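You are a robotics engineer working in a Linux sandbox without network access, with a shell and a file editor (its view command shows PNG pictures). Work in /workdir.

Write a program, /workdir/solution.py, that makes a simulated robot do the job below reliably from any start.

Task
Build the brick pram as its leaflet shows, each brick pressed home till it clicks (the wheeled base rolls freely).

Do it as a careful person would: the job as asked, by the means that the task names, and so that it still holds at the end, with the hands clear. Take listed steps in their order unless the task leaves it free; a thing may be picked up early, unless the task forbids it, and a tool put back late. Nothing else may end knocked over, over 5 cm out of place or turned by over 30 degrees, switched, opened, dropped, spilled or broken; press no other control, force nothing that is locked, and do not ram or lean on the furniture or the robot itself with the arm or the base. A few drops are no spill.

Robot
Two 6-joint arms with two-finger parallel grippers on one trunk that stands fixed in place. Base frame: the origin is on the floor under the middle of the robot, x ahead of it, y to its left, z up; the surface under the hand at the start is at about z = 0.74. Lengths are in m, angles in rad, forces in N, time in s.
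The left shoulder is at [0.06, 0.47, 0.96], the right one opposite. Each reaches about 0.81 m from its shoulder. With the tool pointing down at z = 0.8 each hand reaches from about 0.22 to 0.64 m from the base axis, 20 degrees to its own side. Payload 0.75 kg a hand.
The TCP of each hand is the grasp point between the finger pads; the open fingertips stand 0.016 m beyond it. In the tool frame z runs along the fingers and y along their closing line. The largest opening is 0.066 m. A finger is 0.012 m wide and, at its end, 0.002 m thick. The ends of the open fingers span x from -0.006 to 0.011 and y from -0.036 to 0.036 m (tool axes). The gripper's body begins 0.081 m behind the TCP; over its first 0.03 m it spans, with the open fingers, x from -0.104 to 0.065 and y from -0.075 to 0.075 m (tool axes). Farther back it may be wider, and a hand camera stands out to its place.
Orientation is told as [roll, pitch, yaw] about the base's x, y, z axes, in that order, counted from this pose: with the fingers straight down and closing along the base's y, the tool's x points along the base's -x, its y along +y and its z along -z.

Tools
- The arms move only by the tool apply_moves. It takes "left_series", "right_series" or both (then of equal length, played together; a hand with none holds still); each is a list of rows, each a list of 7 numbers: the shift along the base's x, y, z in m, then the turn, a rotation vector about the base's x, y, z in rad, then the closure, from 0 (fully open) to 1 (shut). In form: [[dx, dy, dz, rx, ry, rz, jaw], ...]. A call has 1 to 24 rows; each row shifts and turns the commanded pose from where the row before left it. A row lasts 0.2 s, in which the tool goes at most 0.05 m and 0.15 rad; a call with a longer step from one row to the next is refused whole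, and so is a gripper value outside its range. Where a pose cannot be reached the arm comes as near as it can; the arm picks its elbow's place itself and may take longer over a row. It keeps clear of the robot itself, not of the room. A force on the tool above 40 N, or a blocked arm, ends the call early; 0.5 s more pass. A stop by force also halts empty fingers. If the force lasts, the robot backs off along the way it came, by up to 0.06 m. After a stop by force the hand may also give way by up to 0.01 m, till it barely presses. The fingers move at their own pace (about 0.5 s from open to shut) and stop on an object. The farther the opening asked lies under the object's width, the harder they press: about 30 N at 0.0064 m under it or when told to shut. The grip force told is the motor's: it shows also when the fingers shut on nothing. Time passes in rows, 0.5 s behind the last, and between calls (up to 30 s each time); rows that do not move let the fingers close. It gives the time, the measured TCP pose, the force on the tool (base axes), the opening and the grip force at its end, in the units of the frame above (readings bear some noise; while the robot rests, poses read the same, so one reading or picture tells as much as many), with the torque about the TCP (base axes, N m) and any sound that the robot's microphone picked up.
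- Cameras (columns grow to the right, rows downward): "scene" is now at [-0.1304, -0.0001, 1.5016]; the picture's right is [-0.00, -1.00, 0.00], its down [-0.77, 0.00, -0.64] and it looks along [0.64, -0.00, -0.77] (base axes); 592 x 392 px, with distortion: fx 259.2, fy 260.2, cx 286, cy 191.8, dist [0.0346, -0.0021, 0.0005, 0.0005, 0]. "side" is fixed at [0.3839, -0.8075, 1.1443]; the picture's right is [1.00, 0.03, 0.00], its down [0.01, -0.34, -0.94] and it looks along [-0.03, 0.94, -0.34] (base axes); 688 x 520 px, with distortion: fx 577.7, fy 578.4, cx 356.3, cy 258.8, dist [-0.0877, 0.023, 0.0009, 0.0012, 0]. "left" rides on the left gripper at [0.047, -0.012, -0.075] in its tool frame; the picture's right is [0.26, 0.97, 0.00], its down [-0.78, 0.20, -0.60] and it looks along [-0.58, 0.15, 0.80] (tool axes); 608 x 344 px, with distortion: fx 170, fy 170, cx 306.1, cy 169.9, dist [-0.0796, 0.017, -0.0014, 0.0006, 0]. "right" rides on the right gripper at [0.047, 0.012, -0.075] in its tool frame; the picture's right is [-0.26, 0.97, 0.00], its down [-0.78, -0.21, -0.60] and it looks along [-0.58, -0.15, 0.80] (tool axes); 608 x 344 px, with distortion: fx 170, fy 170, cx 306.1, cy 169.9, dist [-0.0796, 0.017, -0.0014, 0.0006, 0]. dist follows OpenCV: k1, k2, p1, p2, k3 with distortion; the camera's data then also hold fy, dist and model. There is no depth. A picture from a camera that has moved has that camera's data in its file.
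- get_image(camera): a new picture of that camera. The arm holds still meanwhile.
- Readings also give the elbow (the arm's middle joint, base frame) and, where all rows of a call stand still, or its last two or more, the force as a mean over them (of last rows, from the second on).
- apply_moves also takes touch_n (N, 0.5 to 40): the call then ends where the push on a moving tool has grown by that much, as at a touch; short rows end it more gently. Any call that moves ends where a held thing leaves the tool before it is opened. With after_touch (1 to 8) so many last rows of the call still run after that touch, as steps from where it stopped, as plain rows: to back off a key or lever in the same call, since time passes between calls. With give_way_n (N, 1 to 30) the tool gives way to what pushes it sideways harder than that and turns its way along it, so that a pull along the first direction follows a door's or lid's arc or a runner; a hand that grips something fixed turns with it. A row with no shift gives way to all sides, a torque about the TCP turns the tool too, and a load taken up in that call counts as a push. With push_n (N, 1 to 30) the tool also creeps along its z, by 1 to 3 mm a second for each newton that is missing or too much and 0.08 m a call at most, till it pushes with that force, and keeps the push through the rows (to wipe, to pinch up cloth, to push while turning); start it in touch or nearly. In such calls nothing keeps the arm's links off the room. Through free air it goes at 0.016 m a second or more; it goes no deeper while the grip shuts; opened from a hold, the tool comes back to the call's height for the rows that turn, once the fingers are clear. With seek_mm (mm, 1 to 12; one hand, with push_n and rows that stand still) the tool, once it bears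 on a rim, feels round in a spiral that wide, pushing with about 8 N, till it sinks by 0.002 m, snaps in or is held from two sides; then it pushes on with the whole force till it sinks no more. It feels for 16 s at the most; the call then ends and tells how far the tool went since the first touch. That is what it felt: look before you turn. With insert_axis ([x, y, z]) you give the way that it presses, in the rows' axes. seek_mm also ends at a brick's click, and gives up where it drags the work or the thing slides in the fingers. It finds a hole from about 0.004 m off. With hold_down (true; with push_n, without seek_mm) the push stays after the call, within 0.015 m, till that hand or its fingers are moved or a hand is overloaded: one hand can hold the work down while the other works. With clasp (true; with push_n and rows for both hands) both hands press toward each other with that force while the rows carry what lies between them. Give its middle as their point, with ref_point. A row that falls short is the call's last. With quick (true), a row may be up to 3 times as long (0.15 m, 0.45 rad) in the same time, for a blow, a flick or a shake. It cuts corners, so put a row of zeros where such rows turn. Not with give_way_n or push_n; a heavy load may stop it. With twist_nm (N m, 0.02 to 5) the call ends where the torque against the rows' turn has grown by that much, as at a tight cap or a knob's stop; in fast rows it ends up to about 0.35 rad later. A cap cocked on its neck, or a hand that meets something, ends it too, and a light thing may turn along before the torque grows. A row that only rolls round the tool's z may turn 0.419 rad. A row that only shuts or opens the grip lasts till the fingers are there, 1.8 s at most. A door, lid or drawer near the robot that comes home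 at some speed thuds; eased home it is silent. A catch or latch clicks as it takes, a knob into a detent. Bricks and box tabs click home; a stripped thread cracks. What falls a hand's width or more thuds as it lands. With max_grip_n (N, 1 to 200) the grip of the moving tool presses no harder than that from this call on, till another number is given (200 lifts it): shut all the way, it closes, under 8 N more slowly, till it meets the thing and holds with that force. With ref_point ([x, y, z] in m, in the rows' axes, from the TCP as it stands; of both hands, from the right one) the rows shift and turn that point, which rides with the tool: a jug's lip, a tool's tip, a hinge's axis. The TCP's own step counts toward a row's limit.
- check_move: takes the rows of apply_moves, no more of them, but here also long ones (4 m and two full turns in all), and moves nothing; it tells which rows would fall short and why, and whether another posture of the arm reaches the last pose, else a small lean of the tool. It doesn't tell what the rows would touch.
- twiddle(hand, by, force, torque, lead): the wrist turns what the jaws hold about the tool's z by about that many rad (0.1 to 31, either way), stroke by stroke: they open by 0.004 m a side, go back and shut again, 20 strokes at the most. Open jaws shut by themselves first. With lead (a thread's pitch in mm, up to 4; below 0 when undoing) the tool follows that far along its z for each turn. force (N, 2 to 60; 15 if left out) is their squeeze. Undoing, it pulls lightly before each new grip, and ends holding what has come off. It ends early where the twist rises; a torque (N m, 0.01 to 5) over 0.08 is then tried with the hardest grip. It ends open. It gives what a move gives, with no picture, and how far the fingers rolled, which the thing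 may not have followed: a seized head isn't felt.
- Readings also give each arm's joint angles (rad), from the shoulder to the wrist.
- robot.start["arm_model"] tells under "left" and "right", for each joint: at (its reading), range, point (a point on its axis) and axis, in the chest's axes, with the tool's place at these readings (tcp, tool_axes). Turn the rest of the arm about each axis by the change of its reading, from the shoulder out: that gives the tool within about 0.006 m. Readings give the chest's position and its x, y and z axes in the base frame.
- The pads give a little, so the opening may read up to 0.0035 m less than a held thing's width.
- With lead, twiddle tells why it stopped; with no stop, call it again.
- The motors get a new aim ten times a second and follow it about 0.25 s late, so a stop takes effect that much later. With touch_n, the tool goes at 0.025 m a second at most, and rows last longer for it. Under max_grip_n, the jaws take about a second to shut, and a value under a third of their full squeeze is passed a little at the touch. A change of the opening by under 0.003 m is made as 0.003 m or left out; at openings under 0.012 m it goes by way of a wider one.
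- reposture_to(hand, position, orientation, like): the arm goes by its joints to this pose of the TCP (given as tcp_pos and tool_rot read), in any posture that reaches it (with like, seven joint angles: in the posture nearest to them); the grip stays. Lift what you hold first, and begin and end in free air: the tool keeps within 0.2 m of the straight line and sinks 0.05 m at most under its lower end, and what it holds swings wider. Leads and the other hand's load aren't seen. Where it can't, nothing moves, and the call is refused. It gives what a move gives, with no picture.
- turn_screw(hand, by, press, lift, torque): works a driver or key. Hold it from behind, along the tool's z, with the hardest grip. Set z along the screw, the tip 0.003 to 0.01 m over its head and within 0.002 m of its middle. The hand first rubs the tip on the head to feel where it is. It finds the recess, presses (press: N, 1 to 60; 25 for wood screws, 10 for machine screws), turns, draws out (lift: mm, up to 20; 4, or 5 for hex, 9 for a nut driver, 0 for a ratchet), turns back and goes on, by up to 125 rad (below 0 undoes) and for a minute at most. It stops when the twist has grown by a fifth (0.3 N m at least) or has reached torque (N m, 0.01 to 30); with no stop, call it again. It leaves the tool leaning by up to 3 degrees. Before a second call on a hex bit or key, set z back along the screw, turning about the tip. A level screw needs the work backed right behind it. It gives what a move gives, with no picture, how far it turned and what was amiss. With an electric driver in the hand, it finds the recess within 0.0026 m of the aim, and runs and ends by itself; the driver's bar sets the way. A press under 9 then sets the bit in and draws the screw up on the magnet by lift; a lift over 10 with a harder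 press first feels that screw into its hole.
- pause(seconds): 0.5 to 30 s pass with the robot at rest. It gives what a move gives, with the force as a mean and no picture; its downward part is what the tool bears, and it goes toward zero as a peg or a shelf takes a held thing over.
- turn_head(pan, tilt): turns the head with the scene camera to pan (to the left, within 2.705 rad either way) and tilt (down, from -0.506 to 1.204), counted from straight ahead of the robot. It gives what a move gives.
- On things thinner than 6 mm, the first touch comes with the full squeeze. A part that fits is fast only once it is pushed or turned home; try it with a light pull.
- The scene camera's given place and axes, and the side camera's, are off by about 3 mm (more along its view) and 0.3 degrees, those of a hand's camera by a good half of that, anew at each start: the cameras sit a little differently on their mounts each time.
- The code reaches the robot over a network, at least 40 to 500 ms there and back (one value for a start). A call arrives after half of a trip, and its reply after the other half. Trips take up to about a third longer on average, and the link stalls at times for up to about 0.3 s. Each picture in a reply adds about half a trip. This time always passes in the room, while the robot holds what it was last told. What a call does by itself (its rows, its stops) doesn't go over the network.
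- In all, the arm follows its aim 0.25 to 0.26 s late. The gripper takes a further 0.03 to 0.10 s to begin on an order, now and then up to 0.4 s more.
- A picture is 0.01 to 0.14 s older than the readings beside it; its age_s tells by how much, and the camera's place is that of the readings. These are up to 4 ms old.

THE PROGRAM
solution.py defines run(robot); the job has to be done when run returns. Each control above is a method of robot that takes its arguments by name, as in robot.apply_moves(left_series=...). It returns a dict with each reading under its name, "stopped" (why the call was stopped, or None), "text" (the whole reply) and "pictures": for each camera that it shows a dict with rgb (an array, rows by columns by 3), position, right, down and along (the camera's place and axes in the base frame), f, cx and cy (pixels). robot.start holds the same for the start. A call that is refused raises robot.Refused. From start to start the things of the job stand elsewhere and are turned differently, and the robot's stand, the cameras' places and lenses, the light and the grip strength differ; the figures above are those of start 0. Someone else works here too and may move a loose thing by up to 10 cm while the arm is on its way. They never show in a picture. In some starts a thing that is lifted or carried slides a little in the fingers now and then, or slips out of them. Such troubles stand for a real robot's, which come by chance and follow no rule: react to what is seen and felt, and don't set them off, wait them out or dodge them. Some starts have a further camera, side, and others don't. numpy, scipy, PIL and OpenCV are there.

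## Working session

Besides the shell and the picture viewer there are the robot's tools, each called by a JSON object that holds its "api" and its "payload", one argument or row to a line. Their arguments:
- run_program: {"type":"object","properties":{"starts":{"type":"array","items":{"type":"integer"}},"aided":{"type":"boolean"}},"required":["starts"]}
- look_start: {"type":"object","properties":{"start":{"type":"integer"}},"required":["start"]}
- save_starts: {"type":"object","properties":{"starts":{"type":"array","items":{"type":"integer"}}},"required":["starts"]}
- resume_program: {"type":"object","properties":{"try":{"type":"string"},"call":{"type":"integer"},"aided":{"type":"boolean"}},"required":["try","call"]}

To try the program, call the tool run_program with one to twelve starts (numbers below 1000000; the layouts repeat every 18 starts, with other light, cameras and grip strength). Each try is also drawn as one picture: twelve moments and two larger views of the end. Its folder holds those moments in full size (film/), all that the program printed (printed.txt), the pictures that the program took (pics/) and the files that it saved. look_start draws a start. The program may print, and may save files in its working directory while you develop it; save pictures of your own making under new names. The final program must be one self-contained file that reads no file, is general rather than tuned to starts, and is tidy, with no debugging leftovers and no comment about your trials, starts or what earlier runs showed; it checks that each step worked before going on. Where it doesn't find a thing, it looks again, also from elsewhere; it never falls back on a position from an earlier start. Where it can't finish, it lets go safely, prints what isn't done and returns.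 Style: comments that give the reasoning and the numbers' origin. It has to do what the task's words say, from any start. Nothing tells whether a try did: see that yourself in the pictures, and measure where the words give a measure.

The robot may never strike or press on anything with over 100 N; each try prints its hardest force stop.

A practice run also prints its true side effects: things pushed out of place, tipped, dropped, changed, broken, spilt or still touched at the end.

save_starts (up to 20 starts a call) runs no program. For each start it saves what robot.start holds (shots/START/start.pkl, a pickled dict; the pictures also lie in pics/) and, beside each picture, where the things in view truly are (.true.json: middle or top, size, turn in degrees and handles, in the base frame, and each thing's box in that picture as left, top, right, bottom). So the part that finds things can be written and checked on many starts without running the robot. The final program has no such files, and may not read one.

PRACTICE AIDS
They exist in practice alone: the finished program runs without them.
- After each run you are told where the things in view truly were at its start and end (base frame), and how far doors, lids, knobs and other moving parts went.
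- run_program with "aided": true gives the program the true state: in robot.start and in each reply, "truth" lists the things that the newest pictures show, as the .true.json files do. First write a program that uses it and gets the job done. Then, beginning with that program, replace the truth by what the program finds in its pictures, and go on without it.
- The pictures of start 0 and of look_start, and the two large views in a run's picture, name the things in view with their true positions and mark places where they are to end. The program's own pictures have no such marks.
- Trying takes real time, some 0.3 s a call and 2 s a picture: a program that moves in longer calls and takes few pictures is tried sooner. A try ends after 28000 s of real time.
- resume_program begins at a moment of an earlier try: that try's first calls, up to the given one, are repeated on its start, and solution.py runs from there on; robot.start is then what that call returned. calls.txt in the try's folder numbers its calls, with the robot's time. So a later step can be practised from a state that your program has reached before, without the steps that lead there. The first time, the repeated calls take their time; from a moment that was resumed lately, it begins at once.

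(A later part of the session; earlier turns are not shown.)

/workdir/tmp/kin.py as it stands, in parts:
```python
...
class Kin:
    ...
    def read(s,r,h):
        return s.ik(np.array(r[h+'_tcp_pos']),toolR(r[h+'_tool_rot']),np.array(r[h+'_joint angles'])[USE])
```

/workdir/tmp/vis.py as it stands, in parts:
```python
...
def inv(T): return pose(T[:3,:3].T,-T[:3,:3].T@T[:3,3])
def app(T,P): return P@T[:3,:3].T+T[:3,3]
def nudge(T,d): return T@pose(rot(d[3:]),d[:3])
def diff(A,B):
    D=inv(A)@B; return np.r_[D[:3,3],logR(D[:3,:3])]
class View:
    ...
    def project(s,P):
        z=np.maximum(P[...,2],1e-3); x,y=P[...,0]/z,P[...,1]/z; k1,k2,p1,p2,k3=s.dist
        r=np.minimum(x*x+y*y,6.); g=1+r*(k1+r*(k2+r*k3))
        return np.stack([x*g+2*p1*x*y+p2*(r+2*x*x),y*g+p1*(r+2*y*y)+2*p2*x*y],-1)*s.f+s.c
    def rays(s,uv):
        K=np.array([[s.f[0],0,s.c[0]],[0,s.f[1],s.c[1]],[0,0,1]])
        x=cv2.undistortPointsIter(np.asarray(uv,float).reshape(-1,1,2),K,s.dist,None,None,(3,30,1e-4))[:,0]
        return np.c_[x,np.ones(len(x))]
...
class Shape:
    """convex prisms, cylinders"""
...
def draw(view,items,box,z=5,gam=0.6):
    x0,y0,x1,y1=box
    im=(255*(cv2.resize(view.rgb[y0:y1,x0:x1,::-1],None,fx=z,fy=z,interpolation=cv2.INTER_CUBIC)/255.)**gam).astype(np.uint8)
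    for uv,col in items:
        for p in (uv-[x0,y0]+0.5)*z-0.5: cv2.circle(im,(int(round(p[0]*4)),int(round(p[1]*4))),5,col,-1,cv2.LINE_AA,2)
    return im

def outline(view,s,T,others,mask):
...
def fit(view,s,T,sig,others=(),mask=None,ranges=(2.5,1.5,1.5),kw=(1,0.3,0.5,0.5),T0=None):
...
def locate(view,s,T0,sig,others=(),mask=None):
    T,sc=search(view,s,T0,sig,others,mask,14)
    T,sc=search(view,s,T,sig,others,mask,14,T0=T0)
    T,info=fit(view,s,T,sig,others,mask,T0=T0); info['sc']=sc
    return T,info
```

```bash
cd /workdir/tmp; cat vis.py
```

```text
import numpy as np, cv2
from kin import rot, logR
PITCH,BRICK,PLATE=0.016,0.0192,0.0064
STUD_R,HOLE_R,STUD_H,GAP=0.0046,0.0028,0.004,0.0002
DECK=0.032
def pose(R=np.eye(3),p=(0,0,0)):
    T=np.eye(4);T[:3,:3]=R;T[:3,3]=p;return T
def inv(T): return pose(T[:3,:3].T,-T[:3,:3].T@T[:3,3])
def app(T,P): return P@T[:3,:3].T+T[:3,3]
def nudge(T,d): return T@pose(rot(d[3:]),d[:3])
def diff(A,B):
    D=inv(A)@B; return np.r_[D[:3,3],logR(D[:3,:3])]
class View:
    def __init__(s,pic):
        s.rgb=np.asarray(pic['rgb']); s.h,s.w=s.rgb.shape[:2]
        U,_,V=np.linalg.svd(np.array([pic['right'],pic['down'],pic['along']],float).T)
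        s.T=pose(U@V,pic['position'])
        s.f=np.array([pic['f'],pic.get('fy',pic['f'])]); s.c=np.array([pic['cx'],pic['cy']])
        s.dist=np.array(pic.get('dist',[0]*5),float)
        s.img=s.rgb.astype(np.float32)
    def project(s,P):
        z=np.maximum(P[...,2],1e-3); x,y=P[...,0]/z,P[...,1]/z; k1,k2,p1,p2,k3=s.dist
        r=np.minimum(x*x+y*y,6.); g=1+r*(k1+r*(k2+r*k3))
        return np.stack([x*g+2*p1*x*y+p2*(r+2*x*x),y*g+p1*(r+2*y*y)+2*p2*x*y],-1)*s.f+s.c
    def rays(s,uv):
        K=np.array([[s.f[0],0,s.c[0]],[0,s.f[1],s.c[1]],[0,0,1]])
        x=cv2.undistortPointsIter(np.asarray(uv,float).reshape(-1,1,2),K,s.dist,None,None,(3,30,1e-4))[:,0]
        return np.c_[x,np.ones(len(x))]
def sample(img,uv):
    sh=uv.shape[:-1]; m=uv.reshape(-1,sh[-1],2).astype(np.float32)
    return cv2.remap(img,m[...,0],m[...,1],cv2.INTER_LINEAR,borderMode=cv2.BORDER_REPLICATE).reshape(*sh,-1)
class Shape:
    """convex prisms, cylinders"""
    def __init__(s): s.lines=[];s.hulls=[];s.cyls=[]
    def prism(s,prof,ly,T):
        A=app(T,np.array([[x,-ly/2,z] for x,z in prof])); B=app(T,np.array([[x,ly/2,z] for x,z in prof])); n=len(prof)
        for i in range(n): s.lines+=[(A[i],A[(i+1)%n]),(B[i],B[(i+1)%n]),(A[i],B[i])]
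        s.hull(np.vstack([A,B]))
    def hull(s,V):
        from scipy.spatial import ConvexHull
        s.hulls.append(np.unique(ConvexHull(V).equations.round(7),axis=0))
    def cyl(s,c,ax,r,h,kind): s.cyls.append((np.array(c,float),np.array(ax,float),r,h,kind))
D=dict(gap=0.00026,brick=0.0192,plate=0.0064,sr=0.00469,hr=0.00256,sh=0.00413,deck=0.00996,wx=0.03293,wy=0.0339,ww=0.0122,wr=0.0137,wz=0.0179,lip=0.0062,sl=0.00013,rr=0.00762,bx=-0.00024,by=0.)
def brick(nx,ny,h,T=np.eye(4),s=None,kind='box',ex=0,ey=0):
    s=s or Shape(); a,b=nx*PITCH/2-D['gap']+ex,ny*PITCH-2*D['gap']+2*ey
    if kind=='round': s.cyl(T[:3,3],T[:3,2],D['rr'],h,'round')
    elif kind=='slope': s.prism([(-a,0),(a,0),(a,D['lip']),(D['sl'],h),(-a,h)],b,T)
    else: s.prism([(-a,0),(a,0),(a,h),(-a,h)],b,T)
    for i in range(1 if kind=='slope' else nx):
        for j in range(ny): s.cyl(app(T,np.array([(i-(nx-1)/2)*PITCH,(j-(ny-1)/2)*PITCH,h])),T[:3,2],D['sr'],D['sh'],'stud')
    return s
def base(s=None):
    s=brick(6,4,D['deck'],pose(p=(0,0,-D['deck'])),s,ex=D['bx'],ey=D['by'])
    for x in(-1,1):
        for y in(-1,1): s.cyl([x*D['wx'],y*D['wy'],-D['wz']],[0,y,0],D['wr'],D['ww'],'wheel')
    return s
def shape_of(name):
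    if 'base' in name: return base()
    h=D['plate'] if 'plate' in name else D['brick']
    if 'round' in name: return brick(1,1,h,kind='round')
    if 'slope' in name: return brick(2,4,h,kind='slope')
    return brick(*{'two-by-four':(2,4),'two-by-two':(2,2),'one-by-four':(1,4)}[name.split()[1]],h)
def true_pose(t):
    n=t['name']; y=t['yaw']-(0 if 'base' in n or 'slope' in n else 90)
    return pose(rot([0,0,np.radians(y)]),np.array(t['centre'])+[0,0,DECK-0.018 if 'base' in n else -0.0052 if 'plate' in n else -0.0116])
def hidden(s,eye,P,eps=0.0003):
    D=eye-P; L=np.linalg.norm(D,axis=1); D=D/L[:,None]; out=np.zeros(len(P),bool)
    for E in s.hulls:
        a=P@E[:,:3].T+E[:,3]+5e-5; b=D@E[:,:3].T; b=np.where(np.abs(b)<1e-9,1e-9,b); t=-a/b
        lo=np.maximum(np.where(b<0,t,-9).max(1),eps); hi=np.minimum(np.where(b>0,t,9).min(1),L)
        out|=hi>lo
    if s.cyls:
        C,A,r,h=[np.array([c[i] for c in s.cyls]) for i in range(4)]
        O=P[:,None]-C; oa=(O*A).sum(-1); da=D@A.T; da=np.where(np.abs(da)<1e-9,1e-9,da)
        qa=1-da**2+1e-12; qb=np.einsum('nkj,nj->nk',O,D)-oa*da; qc=(O*O).sum(-1)-oa**2-(r-1e-4)**2
        disc=qb**2-qa*qc; sq=np.sqrt(np.maximum(disc,0)); t0,t1=(5e-5-oa)/da,(h-5e-5-oa)/da
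        lo=np.maximum(np.maximum((-qb-sq)/qa,np.minimum(t0,t1)),eps); hi=np.minimum((-qb+sq)/qa,np.maximum(t0,t1))
        out|=((disc>0)&(hi>lo)).any(1)
    return out
def edges(s,eye,step,raw=False):
    P,Tn,G,Kd=[],[],[],[]; cnt=[0]
    def add(p,t,k,per):
        g=np.arange(len(p))*max(1,round(len(p)/per))//len(p)
        P.append(p);Tn.append(np.broadcast_to(t,p.shape));G.append(cnt[0]+g);Kd.append(np.full(len(p),k)); cnt[0]+=g[-1]+1
    def line(a,b,k):
        L=np.linalg.norm(b-a); n=max(1,int(L/step)-1); add(a+(b-a)*((np.arange(n)+1)/(n+1))[:,None],(b-a)/L,k,6)
    for a,b in s.lines: line(a,b,0)
    for c,ax,r,h,kind in s.cyls:
        u=eye-c; u-=ax*(u@ax); d=np.linalg.norm(u); u/=d; v=np.cross(ax,u)
        def ring(rr,z,k,per):
            n=max(10,int(2*np.pi*rr/step)); a=(np.arange(n)+.5)[:,None]*2*np.pi/n
            add(c+ax*z+rr*(np.cos(a)*u+np.sin(a)*v),np.cos(a)*v-np.sin(a)*u,k,per)
        if kind=='stud': ring(r,h,1,99); ring(D['hr'],h,2,99)
        else:
            ring(r,0,3,4); ring(r,h,3,4)
            if d>r:
                for sg in(-1,1):
                    o=c+r*(u*r/d+sg*v*np.sqrt(1-(r/d)**2)); line(o,o+ax*h,3)
    P,Tn,G,Kd=map(np.concatenate,(P,Tn,G,Kd))
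    if raw: return P
    ok=~hidden(s,eye,P)
    return P[ok],Tn[ok],G[ok],Kd[ok]
def draw(view,items,box,z=5,gam=0.6):
    x0,y0,x1,y1=box
    im=(255*(cv2.resize(view.rgb[y0:y1,x0:x1,::-1],None,fx=z,fy=z,interpolation=cv2.INTER_CUBIC)/255.)**gam).astype(np.uint8)
    for uv,col in items:
        for p in (uv-[x0,y0]+0.5)*z-0.5: cv2.circle(im,(int(round(p[0]*4)),int(round(p[1]*4))),5,col,-1,cv2.LINE_AA,2)
    return im

def outline(view,s,T,others,mask):
    eye=inv(T)[:3,3]; P,Tn,G,Kd=edges(s,eye,2.0*np.linalg.norm(eye)/view.f[0]); Pc=app(T,P); ok=np.ones(len(P),bool)
    for o,To in others: Ti=inv(To); ok&=~hidden(o,Ti[:3,3],app(Ti,Pc))
    uv=view.project(Pc); ok&=(uv>3).all(1)&(uv[:,0]<view.w-4)&(uv[:,1]<view.h-4)
    if mask is not None: ok&=sample(mask,uv[None])[0,:,0]<0.1
    P,Tn,G,Kd,uv=P[ok],Tn[ok],G[ok],Kd[ok],uv[ok]
    t=view.project(app(T,P+1e-4*Tn))-uv; t/=np.linalg.norm(t,axis=1)[:,None]+1e-12; n=np.c_[-t[:,1],t[:,0]]
    J=np.stack([(view.project(app(nudge(T,np.eye(6)[k]*1e-5),P))-uv)/1e-5 for k in range(6)],2)
    return P,uv,t,n,J,np.unique(G,return_inverse=True)[1],Kd
def grads(view):
    if not hasattr(view,'g'):
        b=cv2.GaussianBlur(view.img,(0,0),0.6)
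        view.g=[cv2.Sobel(b,cv2.CV_32F,1,0)/8,cv2.Sobel(b,cv2.CV_32F,0,1)/8]
    return view.g
def across(view,uv,n):
    gx,gy=grads(view); return sample(gx,uv)*n[...,:1]+sample(gy,uv)*n[...,1:]
def sat(g,c): return g/(g+c)
RNG=np.random.default_rng(0)
def search(view,s,T,sig,others=(),mask=None,rg=12,T0=None,n=3000):
    from scipy.ndimage import gaussian_filter1d as gf
    P,uv,t,nn,J,G,Kd=outline(view,s,T,others,mask); sig=np.array(sig); e0=np.zeros(6) if T0 is None else diff(T,T0)
    S=np.arange(-rg,rg+.01,0.5); M=(G==np.arange(G.max()+1)[:,None]).astype(np.float32); cnt=M.sum(1); M/=cnt[:,None]
    kd=(M@Kd).round(); L=(kd==0)|(kd==3); Jn=M[L]@np.einsum('ni,nik->nk',nn,J)
    g=across(view,uv[:,None]+S[None,:,None]*nn[:,None],nn[:,None])
    g=np.linalg.norm((M[L]@g.reshape(len(uv),-1)).reshape(L.sum(),-1,3),axis=2)
    g=np.maximum(0,g-0.8*gf(g,4,axis=1,mode='nearest')); A=sat(g,2.5)*cnt[L,None]
    R=kd==2; sel=R[G]; S2=np.arange(-rg,rg+.01,1.); m=len(S2)
    if R.any():
        grid=np.stack(np.meshgrid(S2,S2),-1).reshape(-1,2)
        g=across(view,uv[sel][:,None]+grid[None],nn[sel][:,None])
        g=np.linalg.norm((M[R][:,sel]@g.reshape(sel.sum(),-1)).reshape(R.sum(),-1,3),axis=2)
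        B=(sat(g,10.)*cnt[R,None]).reshape(-1,m,m); Jr=(M[R]@J.reshape(len(J),-1)).reshape(-1,2,6)
    def score(D,sm):
        a=gf(A,2*sm,axis=1); i=np.clip(np.rint((D@Jn.T+rg)*2),0,len(S)-1).astype(int)
        sc=a[np.arange(len(a)),i].sum(1)
        if R.any():
            b=gf(gf(B,sm,axis=1),sm,axis=2); i=np.clip(np.rint(np.einsum('dk,gik->dgi',D,Jr)+rg),0,m-1).astype(int)
            sc=sc+b[np.arange(len(b)),i[...,1],i[...,0]].sum(1)
        return sc-1.0*(((D-e0)/sig)**2).sum(1)
    H=(Jn*cnt[L,None]).T@Jn/cnt[L].sum()
    D=e0+RNG.normal(size=(n*3,6))*sig
    for sm,k in ((2.,150),(1.6,100),(1.3,60),(1.,40),(0.8,20),(0.6,10),(0.4,5),(0.4,1)):
        sc=score(D,sm); o=np.argsort(-sc)[:k]; top=D[o]
        C=np.linalg.cholesky(np.linalg.inv(H/(0.45*sm)**2+np.diag(4/sig**2)))
        D=np.vstack([top,top[RNG.integers(k,size=n)]+RNG.normal(size=(n,6))@C.T])
    return nudge(T,top[0]),sc[o[0]]
def fit(view,s,T,sig,others=(),mask=None,ranges=(2.5,1.5,1.5),kw=(1,0.3,0.5,0.5),T0=None):
    T0=T if T0 is None else T0; Wp=np.diag(1/np.array(sig)**2)
    for rg in ranges:
        P,uv,t,n,J,G,Kd=outline(view,s,T,others,mask); J=np.einsum('ni,nik->nk',n,J)
        S=np.arange(-rg-1.5,rg+1.51,0.5)
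        pr=sum(sample(view.img,uv[:,None]+S[None,:,None]*n[:,None]+a*t[:,None]) for a in(-1,0,1))/3
        g=pr[:,3:]+pr[:,2:-1]-pr[:,1:-2]-pr[:,:-3]; Sg=(S[3:]+S[:-3])/2
        g=np.linalg.norm(g,axis=2)/2
        pk=(g[:,1:-1]>=g[:,:-2])&(g[:,1:-1]>g[:,2:])
        den=g[:,:-2]-2*g[:,1:-1]+g[:,2:]; off=Sg[1:-1]+0.25*(g[:,:-2]-g[:,2:])/np.minimum(den,-1e-6)
        st=np.where(pk,g[:,1:-1]**2/(g[:,1:-1]**2+12**2),0)
        d=np.zeros(6); e0=diff(T,T0)
        for sg in (rg*0.6,rg*0.45,rg*0.33,rg*0.33):
            r=off-(J@d)[:,None]; w=st*np.exp(-0.5*np.minimum((r/sg)**2,50)); tot=w.sum(1)
            m=(w*off).sum(1)/(tot+1e-9); W=tot/np.maximum(tot,1)*np.array(kw)[Kd]
            A=(J*W[:,None]).T@J/max(1.,sg*2)**2
            d=np.linalg.solve(A+Wp,(J*W[:,None]).T@m/max(1.,sg*2)**2+Wp@e0)
        T=nudge(T,d)
    return T,dict(J=J,m=m,Tl=nudge(T,-d),uv=view.project(app(T,P)),W=W,res=m-J@d,Kd=Kd,G=G,P=P,n=n,cov=np.linalg.inv(A+Wp))
def locate(view,s,T0,sig,others=(),mask=None):
    T,sc=search(view,s,T0,sig,others,mask,14)
    T,sc=search(view,s,T,sig,others,mask,14,T0=T0)
    T,info=fit(view,s,T,sig,others,mask,T0=T0); info['sc']=sc
    return T,info
```

```bash
cd /workdir; cat runs/014_start0/solution.py; echo ------; cat tmp/fing.py; echo -----; cat tmp/sheet.py; cat tmp/rect.py; ls runs; ls runs/011*/pics | head -50
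```

```text
import sys; sys.path.insert(0,'/workdir/tmp')
from arm import *
def run(robot):
    log=[]; a=Arm(robot,'left',log); a.jaw=1.
    B=brick(2,4,BRICK); S=base()
    try:
        a.send([[0,0,0.02,0,0,0,1]])
        p=a.p+[0,0,0.02]; r=robot.reposture_to(hand='left',position=list(p),orientation=a.r['left_tool_rot']); a.aim=a.k.ik(p,toolR(a.r['left_tool_rot']),a.q); a.take(r)
        st={}
        def look(tag):
            v=a.pic(tag=tag)
            mask=np.zeros((v.h,v.w),np.float32)
            cv2.fillPoly(mask,[np.array([[0,135],[283,122],[270,200],[200,344],[0,344]]),np.array([[345,138],[608,260],[608,344],[340,344],[332,170]])],1)
            tb=thing(a.truth,'blue two-by-four brick',a.p); ts=thing(a.truth,'dark grey wheeled base',a.p)
            Tb=st.get('b',inv(v.T)@true_pose(tb)); Ts=inv(v.T)@st.get('s',true_pose(ts))
            Tb,_=locate(v,B,Tb,[.004]*3+[.06]*3); Ts,_=locate(v,S,Ts,[.004]*3+[.06]*3,others=[(B,Tb)],mask=mask)
            st['b']=Tb; st['s']=v.T@Ts; st['rel']=diff(Ts,Tb); st['hb']=inv(a.T)@v.T@Tb
            print(tag,'rel',f6(st['rel']),'tcp',a.p*1e3,'F',a.F,show(tb),show(ts))
        def target(z,dx=0,dy=0): return st['s']@pose(p=(dx,dy,z))@inv(st['hb'])
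        look('a')
        for z in (0.016,0.009,0.006,0.006):
            T=target(z); a.trim(T[:3,3],T[:3,:3]); look('z%g'%z)
        T=target(0.006); p0=a.p.copy(); R=a.R.copy(); n=st['s'][:3,2]
        for i in range(4):
            a.step(np.linalg.solve(a.J,np.r_[T[:3,3]-n*0.001*(i+1)-a.p,0,0,0]),n=3,hold=2); look('down%d'%i)
        KP=np.array([250,255,250,110,110,110.])
        for i in range(8):
            dq=a.J.T@np.r_[-n*5,0,0,0]/KP
            a.goq(a.aim+dq,n=3,hold=2); look('press%d'%i)
            if a.r['stopped']: break
        a.pic('side')
    finally:
        pickle.dump((robot.start,log),open('log.pkl','wb'))
------
import sys,pickle,glob,json; sys.path.insert(0,'/workdir/tmp')
from vis import *
from kin import toolR
from scipy.optimize import least_squares
np.set_printoptions(precision=2,suppress=True,linewidth=200)
M={}
for h in('left','right'):
    E=[]
    for s in range(18):
        st=pickle.load(open(f'shots/{s}/start.pkl','rb')); v=View(st['pictures'][h])
        E.append(inv(pose(toolR(st[h+'_tool_rot']),st[h+'_tcp_pos']))@v.T)
    T=np.mean(E,0); M[h]=T; print(h,T[:3]*1e3,np.std(E,0)[:3,3]*1e3,sep='\n')
pickle.dump(M,open('tmp/mount.pkl','wb'))
st,log=pickle.load(open('runs/011_start0/log.pkl','rb')); v=View(st['pictures']['left'])
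px=lambda x,y:np.array([(x+.5)/3-.5+150,(y+.5)/3-.5+70])
def tri(obs):
    def f(p): return np.concatenate([v.project(app(inv(M['left']),np.array([p[0],sg*(w/2+p[1]),p[2]])*1e-3))-px(*uv) for sg,w,uv in obs])
    r=least_squares(f,[0,0,0]); print(r.x,np.abs(r.fun).max())
print('near tip'); tri([(-1,65.9,(308,141)),(1,65.9,(647,228)),(-1,33.1,(398,162)),(1,33.1,(571,208)),(-1,16,(441,173)),(1,16,(528,198))])
print('far tip'); tri([(-1,65.9,(307,187)),(1,65.9,(629,265)),(-1,33.1,(389,207)),(1,33.1,(554,247)),(1,16,(514,240))])
print('knuckle start inner'); tri([(-1,65.9,(92,230)),(1,65.9,(870,402)),(-1,33.1,(285,270)),(1,33.1,(745,376)),(1,16,(665,358)),(1,0,(580,338))])
print('hole apex'); tri([(-1,65.9,(264,217)),(1,65.9,(670,308)),(1,33.1,(584,291)),(-1,33.1,(365,238))])
print('knuckle top inner'); tri([(1,33.1,(840,385)),(1,16,(750,365)),(1,0,(640,345)),(-1,33.1,(215,257)),(-1,16,(372,283))])
print('knuckle top outer'); tri([(-1,16,(82,208)),(-1,0,(220,238)),(1,0,(860,372))])
print('far edge end'); tri([(-1,33.1,(225,655)),(-1,65.9,(85,620)),(-1,16,(303,660))])
-----
import sys,glob,cv2,numpy as np
run=sys.argv[1] if len(sys.argv)>1 and sys.argv[1]!='-' else sorted(glob.glob('runs/*'))[-1]
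pat=sys.argv[2] if len(sys.argv)>2 else '*'
a,b=(int(sys.argv[3]),int(sys.argv[4])) if len(sys.argv)>4 else (0,12)
F=[f for f in sorted(glob.glob(run+'/pics/'+pat+'.png'),key=lambda f:int(f.split('/')[-1].split('_')[0])) if '/000_' not in f][a:b]
ims=[]
for f in F:
    im=cv2.imread(f); im=cv2.resize(im,(608,344)); cv2.putText(im,f.split('/')[-1],(5,20),0,0.6,(0,255,255),2); ims.append(im)
while len(ims)%3: ims.append(ims[0]*0)
cv2.imwrite('tmp/a.png',np.vstack([np.hstack(ims[i:i+3]) for i in range(0,len(ims),3)]))
import sys,pickle,glob,json; sys.path.insert(0,'/workdir/tmp')
from vis import *
ims=[]
for s in range(18):
    st=pickle.load(open(f'shots/{s}/start.pkl','rb')); v=View(st['pictures']['scene'])
    X,Y=np.meshgrid(np.arange(0.72,0.18,-0.002),np.arange(0.62,-0.62,-0.002),indexing='ij')
    uv=v.project(app(inv(v.T),np.stack([X,Y,X*0+0.755],-1)))
    im=sample(v.img,uv)[...,::-1].astype(np.uint8).copy(); cv2.putText(im,str(s),(5,20),0,0.7,(0,255,255),2); ims.append(im)
cv2.imwrite('tmp/a.png',np.vstack([np.hstack(ims[i:i+3]) for i in range(0,18,3)]))
002_start10
003_start0
004_start0
005_start0
006_start0
007_start0
007_start1
008_start0
009_start0
010_start0
011_start0
011_start7
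012_start0
013_start0
014_start0
015_start0
016_start0
017_start0
017_start3
runs/011_start0/pics:
000_left.json
000_left.png
000_right.json
000_right.png
000_scene.json
000_scene.png
000_side.json
000_side.png
005_left.json
005_left.png
007_left.json
007_left.png
009_left.json
009_left.png
012_left.json
012_left.png
014_left.json
014_left.png
017_left.json
017_left.png
019_left.json
019_left.png
022_left.json
022_left.png
025_left.json
025_left.png
028_left.json
028_left.png
031_left.json
031_left.png
033_left.json
033_left.png
036_left.json
036_left.png
038_left.json
038_left.png
041_left.json
041_left.png
043_left.json
043_left.png
046_left.json
046_left.png
048_left.json
048_left.png
051_left.json
051_left.png
053_left.json
053_left.png
057_left.json
```

View /workdir/start0/pics/000_scene.png

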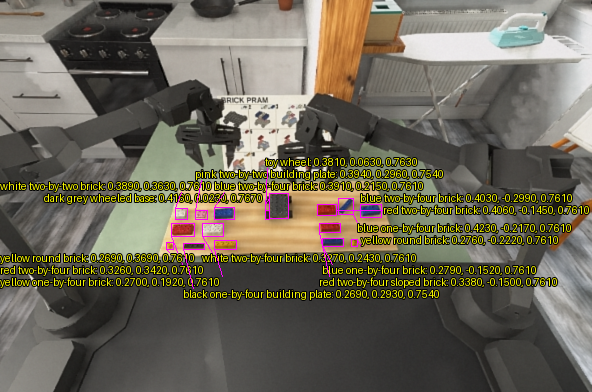

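View /workdir/start0/pics/000_left.png

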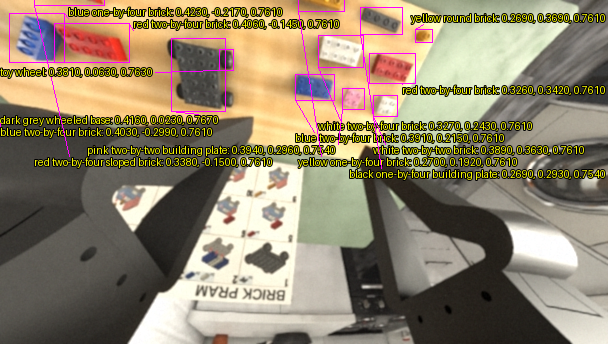

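```bash
cd /workdir; python tmp/fing.py | head -12; python - <<'E'
import pickle,sys
sys.path.insert(0,'tmp')
from vis import *
st,log=pickle.load(open('runs/011_start0/log.pkl','rb'))
ims=[]
for i,l in enumerate(log):
    if l[0]=='pic' and 'finger' in str(l[1]):
        print(i,l[1]); ims.append(np.asarray(l[2]['pictures']['left']['rgb']))
print(len(ims))
ims=[st['pictures']['left']['rgb']]+ims
out=[(255*(cv2.resize(np.asarray(im)[70:344,150:500,::-1],None,fx=2.6,fy=2.6,interpolation=cv2.INTER_CUBIC)/255.)**0.5).astype(np.uint8) for im in ims[:4]]
while len(out)<4: out.append(out[0]*0)
cv2.imwrite('tmp/a.png',np.vstack([np.hstack(out[:2]),np.hstack(out[2:4])]))
E
```

```text
left
[[ 255.9  -775.62 -577.     47.1 ]
 [ 966.7   205.2   152.9   -12.5 ]
 [  -0.19 -596.91  802.3   -75.95]]
[0.27 0.32 0.18]
right
[[-256.32 -775.56 -576.89   47.1 ]
 [ 966.59 -205.72 -152.91   12.49]
 [  -0.09 -596.81  802.38  -75.95]]
[0.59 0.72 0.18]
near tip
[10.75 -0.15 10.81] 1.5904893677656844
45 fingers
47 fingers
49 fingers
51 fingers
53 fingers
68 fingersTraceback (most recent call last):
  File "<stdin>", line 8, in <module>
KeyError: 'left'
```

View /workdir/tmp/a.png

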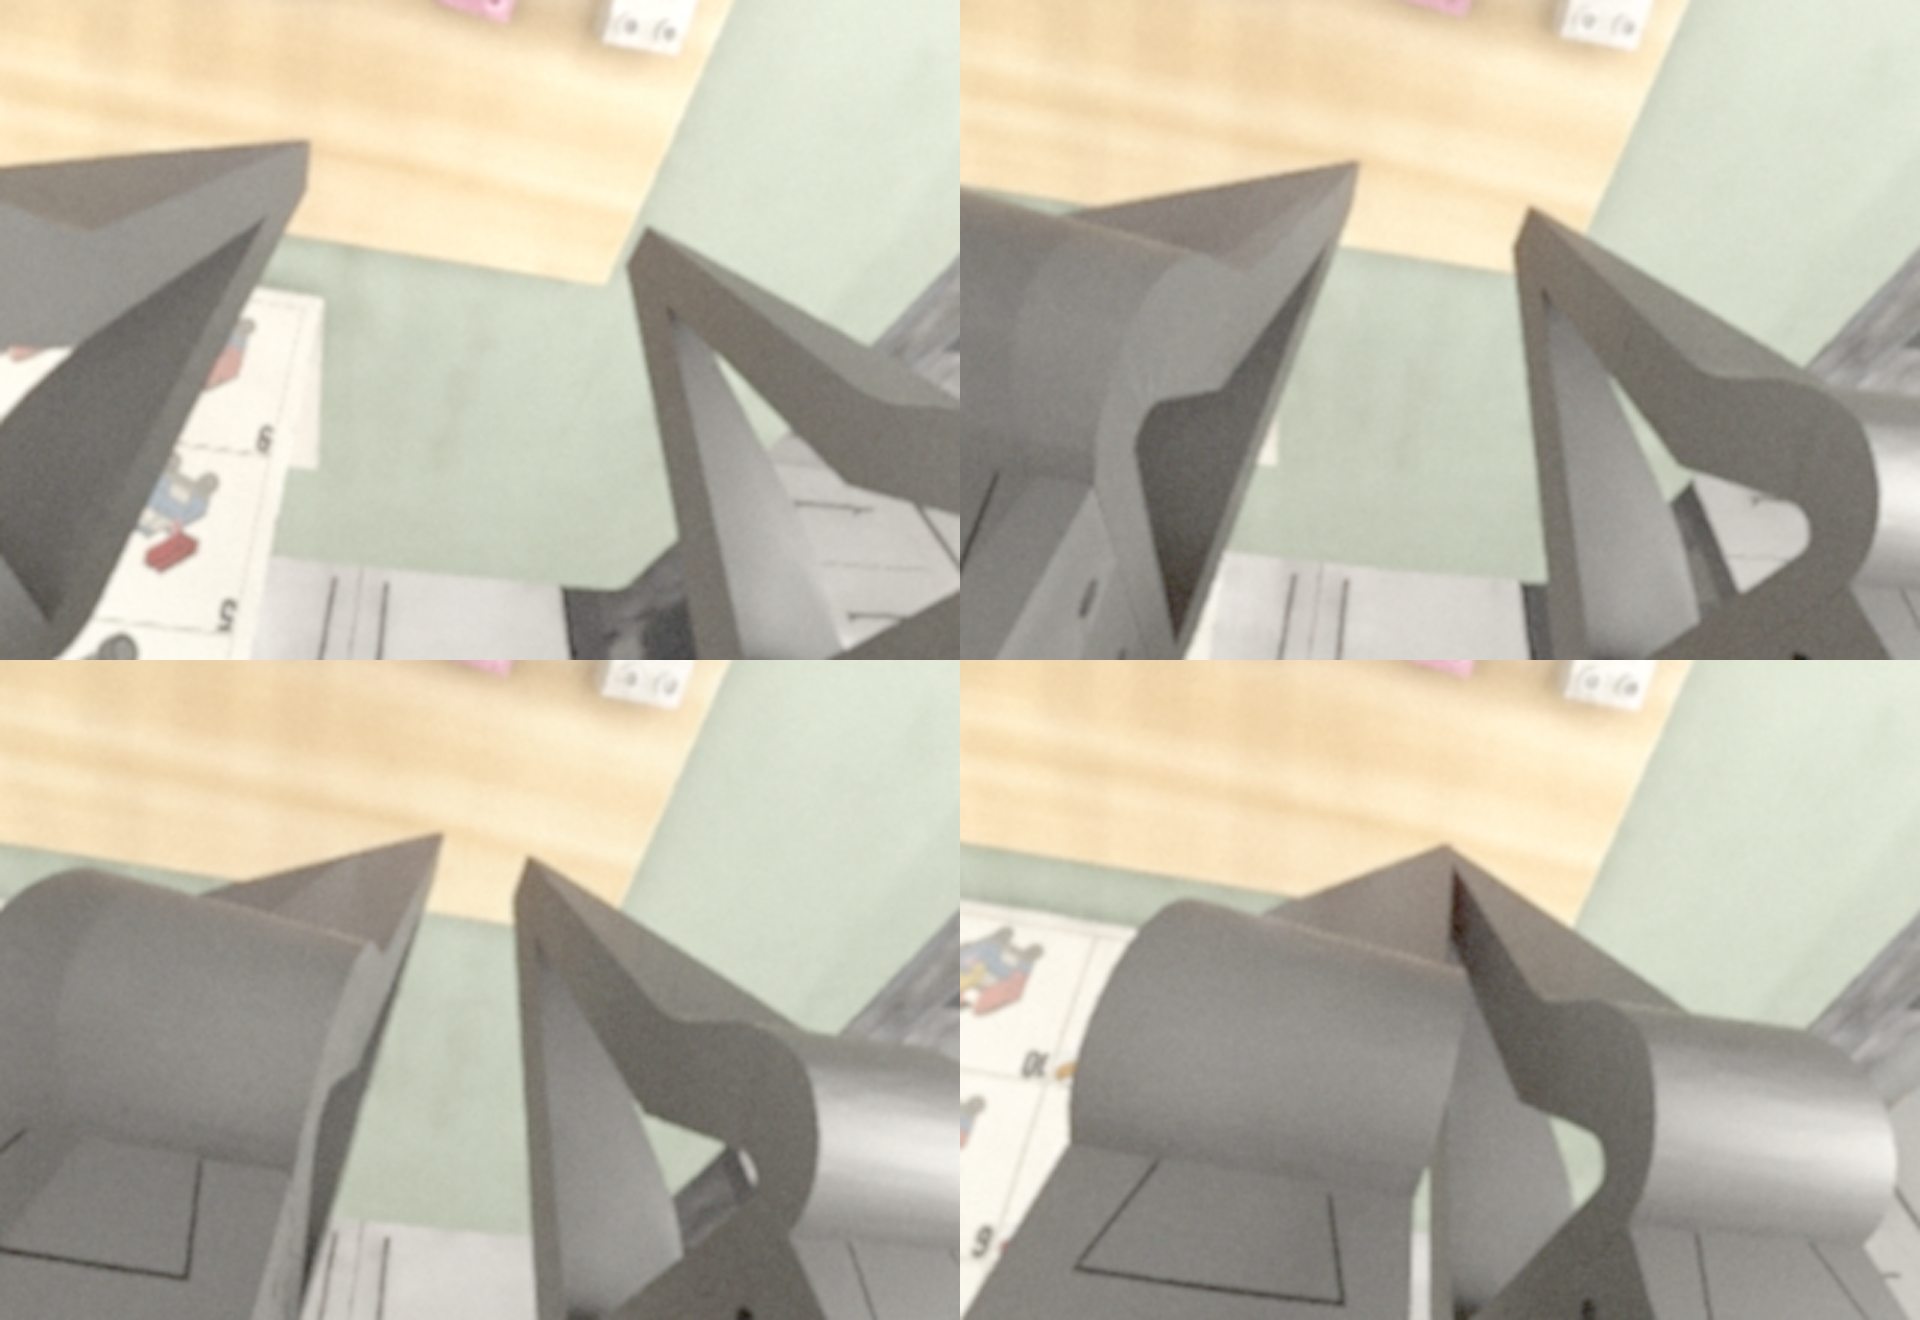

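```bash
cd /workdir; cat > tmp/fing2.py <<'E'
import sys,pickle,glob,json; sys.path.insert(0,'/workdir/tmp')
from vis import *
from scipy.optimize import least_squares
np.set_printoptions(precision=2,suppress=True,linewidth=200)
M=pickle.load(open('tmp/mount.pkl','rb'))
# near tip (x,y,z), far tip (x,z), outer edge direction (dx,dy per -1 z), far edge dx per -z
par=np.array([10.8,-0.1,10.8, 2.5,9.3, 0.2,0.42, -0.41, 0.3])
def lines(p,w):
    L=[]
    for sg in(-1,1):
        a=np.array([p[0],sg*(w/2+p[1]),p[2]]); b=np.array([p[3],sg*(w/2+p[1]),p[4]]); o=a+[0,sg*p[8],0]
        L+=[(a,b),(o,o+25*np.array([p[5],sg*p[6],-1])),(b,b+30*np.array([p[7],0,-1]))]
    return [(a*1e-3,b*1e-3) for a,b in L]
def shape(p,w):
    s=Shape(); s.lines=lines(p,w); return s
obs=[]
for h in('left','right'):
    for s in range(18):
        st=pickle.load(open(f'shots/{s}/start.pkl','rb')); obs.append([h,s,View(st['pictures'][h]),st[h+'_width']*1e3,inv(M[h])])
sig=[.002]*3+[.003]*3
for it in range(3):
    meas=[]
    for o in obs:
        h,s,v,w,T=o; sh=shape(par,w)
        if it==0: T,info=locate(v,sh,inv(M[h]),[.003]*3+[.006]*3)
        else: T,info=fit(v,sh,T,sig,T0=inv(M[h]))
        o[4]=T; uv=v.project(app(info['Tl'],info['P']))+info['m'][:,None]*info['n']
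        d=[np.linalg.norm(np.cross(info['P']-a,(b-a)/np.linalg.norm(b-a)),axis=1) for a,b in sh.lines]
        r=v.rays(uv); r/=np.linalg.norm(r,axis=1)[:,None]
        meas.append((r,np.argmin(d,0),info['W']))
    def f(x):
        out=[]
        for k,(o,(r,li,W)) in enumerate(zip(obs,meas)):
            d=x[9+6*k:15+6*k]*1e-3; T=inv(nudge(M[o[0]],d))
            N=np.array([np.cross(app(T,a),app(T,b)) for a,b in lines(x[:9],o[3])]); N/=np.linalg.norm(N,axis=1)[:,None]
            e=(N[li]*r).sum(1)*170*np.sqrt(W)/0.3
            out+=[e/(1+(e/3)**2)**.25,d/sig]
        out.append((x[:9]-par)/[5,1,5,5,5,.1,.1,.1,1])
        return np.concatenate(out)
    x0=np.r_[par,np.concatenate([diff(M[o[0]],inv(o[4]))*1e3 for o in obs])]
    r=least_squares(f,x0,max_nfev=8); par=r.x[:9]; D_=r.x[9:].reshape(-1,6)
    for o,d in zip(obs,D_): o[4]=inv(nudge(M[o[0]],d*1e-3))
    print(par,np.sqrt(np.mean(r.fun**2)),D_.mean(0),D_.std(0))
print(D_[:,:3].T)
ims=[]
for o in obs[::4]:
    h,s,v,w,T=o; P,uv,*_=outline(v,shape(par,w),T,(),None); ims.append(draw(v,[(uv,(0,0,255))],(200,90,420,220),z=3))
cv2.imwrite('tmp/a.png',np.vstack([np.hstack(ims[i:i+3]) for i in(0,3,6)]))
E
time python tmp/fing2.py
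```

```text
[ 9.67 -0.81 12.83  1.44 12.73  0.21  0.41 -0.35  0.98] 0.5177803962685549 [ 0.19  0.12  0.06  0.09 -0.2  -0.06] [1.25 1.2  1.92 1.27 1.12 2.75]
[ 9.57 -0.93 12.85  0.77 12.85  0.21  0.41 -0.28  1.49] 0.49094279464868956 [ 0.13  0.09  0.07 -0.01 -0.02 -0.38] [1.19 1.17 1.77 1.2  1.47 2.14]
[ 9.71 -0.99 12.77  0.34 12.79  0.21  0.4  -0.22  1.2 ] 0.4429925053332682 [ 0.14  0.1   0.08  0.11  0.04 -0.27] [1.15 1.18 1.93 1.24 1.34 2.37]
[[-0.94  0.02 -0.48  0.11  2.06  2.69  1.32  1.6  -0.81 -2.01  1.08  2.29  0.91  2.2  -0.57  1.43  0.89 -0.6  -0.46 -0.84 -0.16 -1.83  0.96 -1.01  0.05 -0.81  0.61  0.25 -0.43  0.53 -1.43 -0.44
   0.21 -0.35 -1.09  0.14]
 [-0.43  2.37  0.2  -0.42 -0.63 -0.24  1.16  0.94 -1.5   1.66 -0.44  0.63  0.18 -1.38  0.47  1.68  0.42  1.93 -0.52 -2.42  1.79 -0.78 -0.84  0.81  0.9  -0.78 -0.16  0.19  0.05 -0.65 -1.87  1.71
  -0.02 -0.55 -1.79  1.93]
 [ 2.12  0.87 -2.11 -1.65 -1.44  3.7  -0.43 -0.07 -0.22  0.1  -4.4  -3.89  0.54  2.22  0.27 -0.15  0.25  0.66  0.61  0.34  0.63 -2.5   1.47 -0.39 -1.77  0.38 -0.28  0.02  3.2  -1.18  5.35 -1.46
   1.45  2.58 -1.   -1.07]]
real	0m26.930s
user	0m31.195s
sys	0m0.407s
```

View /workdir/tmp/a.png

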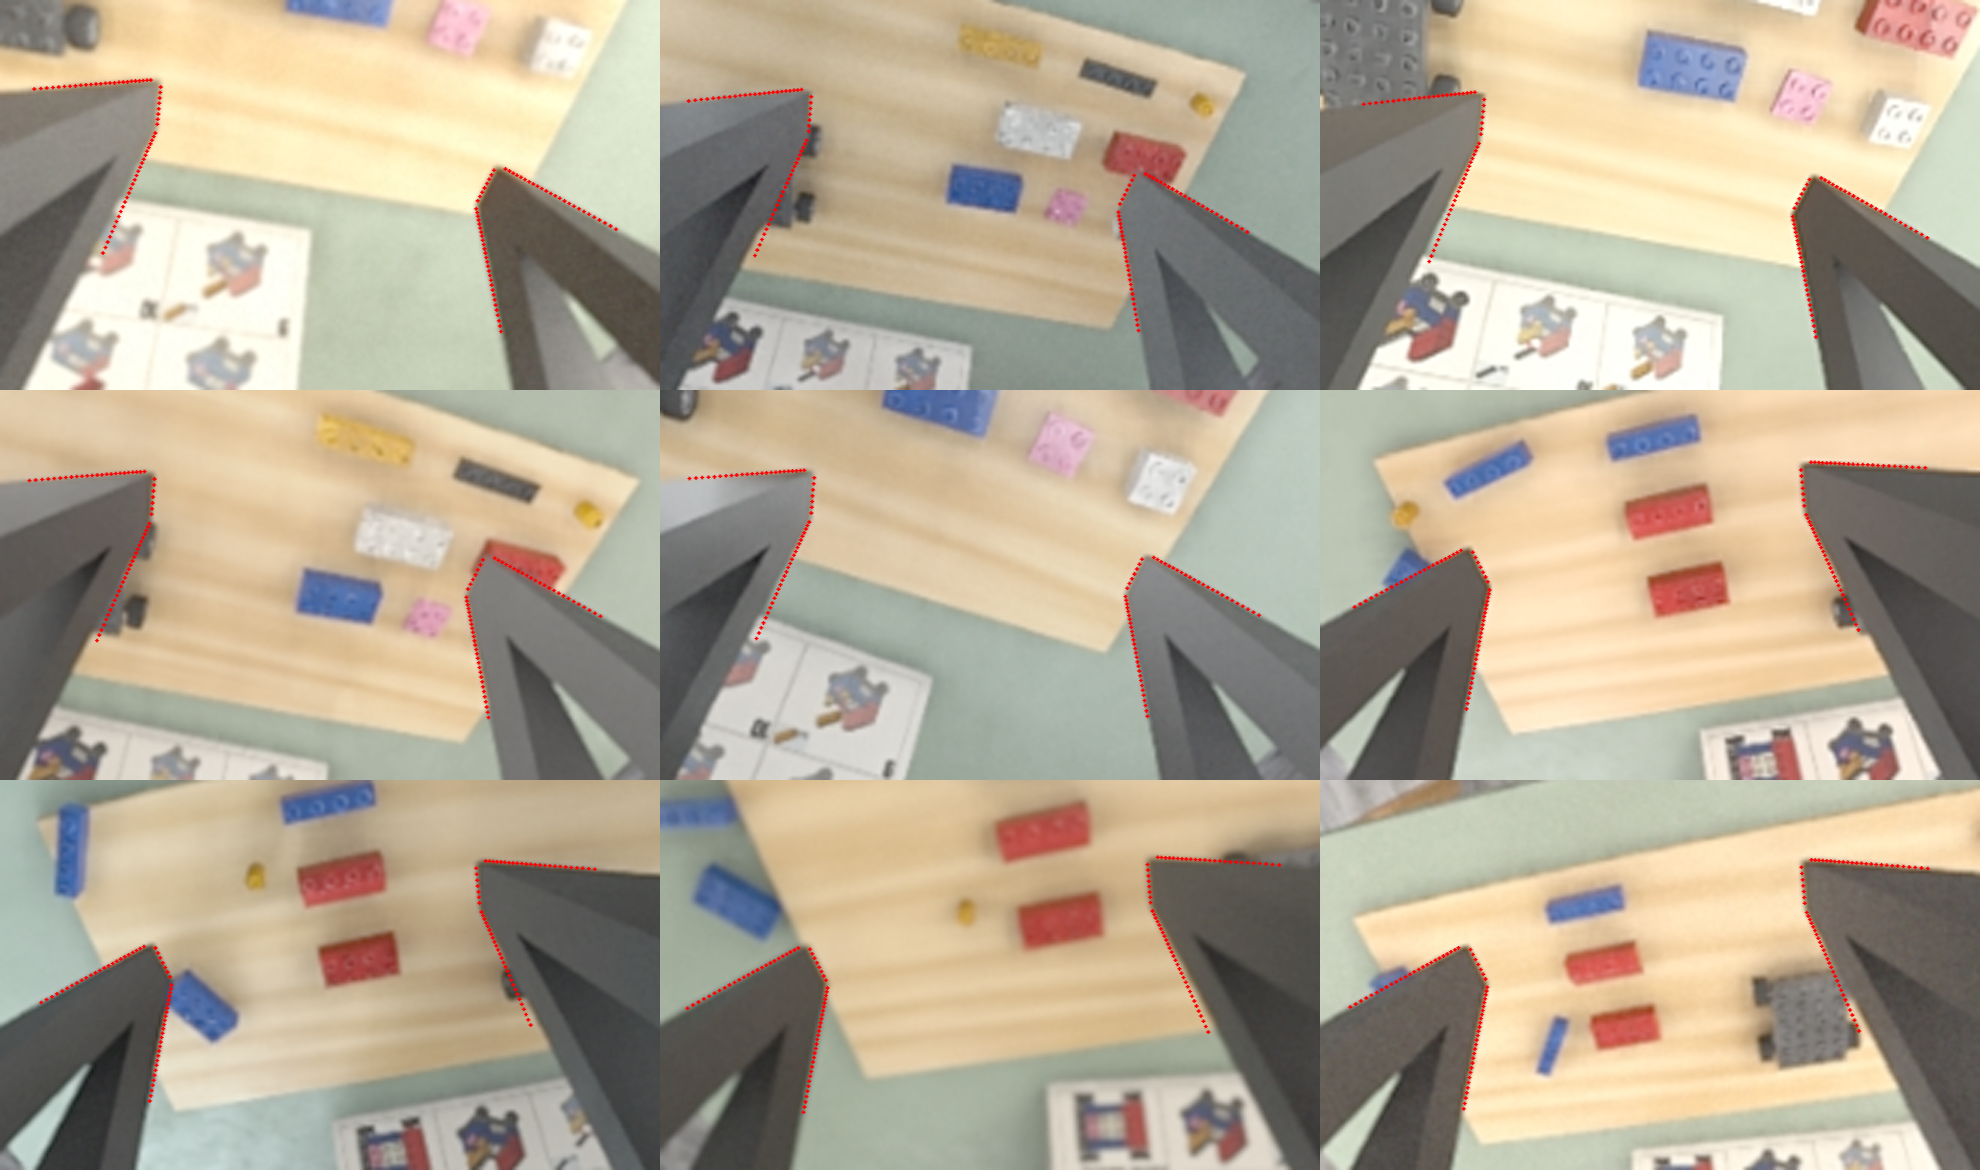

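```bash
cd /workdir; python - <<'E'
import re
s=open('tmp/fing2.py').read()
s=s.replace("par=np.array([10.8,-0.1,10.8, 2.5,9.3, 0.2,0.42, -0.41, 0.3])","par=np.array([9.7,-0.5,12.8, 0.4,12.8, 0.21,0.4, -0.33, 1.2,0.03])")
s=s.replace("np.array([p[7],0,-1])","np.array([p[7],sg*p[9],-1])")
s=s.replace("sig=[.002]*3","""st,log=pickle.load(open('runs/011_start0/log.pkl','rb')); w=None
for l in log:
    if l[0]=='move': w=[x for x in l if isinstance(x,dict)][0].get('left_width')
    if l[0]=='pic' and 'finger' in str(l[1]) and 'left' in l[2]['pictures'] and w>0.012: obs.append(['left',0,View(l[2]['pictures']['left']),w*1e3,inv(M['left'])]); print(w)
ID=list(range(36))+[0]*(len(obs)-36)
sig=[.002]*3""")
s=s.replace("d=x[9+6*k:15+6*k]","k=ID[k]; d=x[10+6*k:16+6*k]").replace("x[:9]","x[:10]").replace("x[9:]","x[10:]").replace(".1,.1,.1,1])",".1,.1,.1,1,.1])")
s=s.replace("*1e3 for o in obs])","*1e3 for o in obs[:36]])").replace("for o,d in zip(obs,D_)","for o,d in zip(obs,D_[ID])")
s=s.replace("obs[::4]","obs[:36:7]+obs[36:39]").replace("range(3):","range(5):")
s=s.replace("e=(N[li]*r).sum(1)*170*np.sqrt(W)/0.3","e=(N[li]*r).sum(1)*170*np.sqrt(W)/0.3*(3 if k==0 else 1)*((li>0)|(o[3]>40))*((li!=2)|(o[3]>20))")
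open('tmp/fing2.py','w').write(s)
E
time python tmp/fing2.py
```

```text
0.0659
0.0499
0.0331
0.016
[ 8.33  0.11 15.72 -1.18 15.79  0.21  0.42 -0.29  1.91  0.04] 0.5815027097113482 [ 0.18  0.05 -0.27  0.25 -0.2  -0.3 ] [1.11 1.21 2.17 1.33 1.55 2.09]
[ 8.28  0.04 15.71 -1.32 15.73  0.2   0.42 -0.34  2.17  0.09] 0.4430886638106133 [ 0.15  0.03 -0.27  0.2   0.17 -0.14] [1.07 1.21 2.26 1.2  1.2  2.02]
[ 8.27  0.02 15.68 -1.33 15.69  0.2   0.42 -0.36  2.22  0.09] 0.4523492105209084 [ 0.12  0.03 -0.27  0.17  0.39 -0.07] [1.07 1.22 2.27 1.12 1.29 1.96]
[ 8.28  0.02 15.68 -1.33 15.68  0.2   0.42 -0.36  2.22  0.1 ] 0.4546051099036121 [ 0.12  0.03 -0.27  0.18  0.41 -0.07] [1.06 1.22 2.27 1.08 1.27 1.95]
[ 8.28  0.02 15.68 -1.33 15.68  0.2   0.42 -0.36  2.22  0.1 ] 0.45402186156139734 [ 0.12  0.03 -0.27  0.19  0.4  -0.08] [1.06 1.22 2.27 1.09 1.28 1.95]
[[-0.9  -0.53 -0.87 -0.36  1.52  2.6   0.69  1.05 -1.27 -2.78  0.24  1.23  0.28  1.68 -1.1   0.78  0.61 -1.28  0.12 -0.63  0.55 -0.8   1.96 -0.88  0.56 -0.55  0.9   0.65  0.05  1.07 -0.92  0.25
   0.28  0.14 -0.71  0.78]
 [-0.52  2.36  0.08 -0.57 -0.76 -0.33  1.05  0.98 -1.74  1.59 -0.37  0.82  0.05 -1.65  0.32  1.59  0.36  1.86 -0.26 -2.63  1.76 -0.67 -0.68  0.73  0.85 -0.95 -0.26  0.07 -0.05 -0.8  -2.09  1.79
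  -0.01 -0.64 -2.05  1.82]
 [ 2.24  0.75 -2.34 -1.89 -1.7   3.84 -0.74 -0.56 -0.41 -0.05 -5.86 -5.45  0.34  2.1   0.19 -0.45  0.1   0.52 -0.61  0.21  0.36 -4.5   0.14 -0.4  -2.1   0.44 -0.37 -0.07  3.3  -1.44  5.41 -2.36
   1.46  2.65 -1.22 -1.25]]
real	0m58.797s
user	1m6.219s
sys	0m0.610s
```

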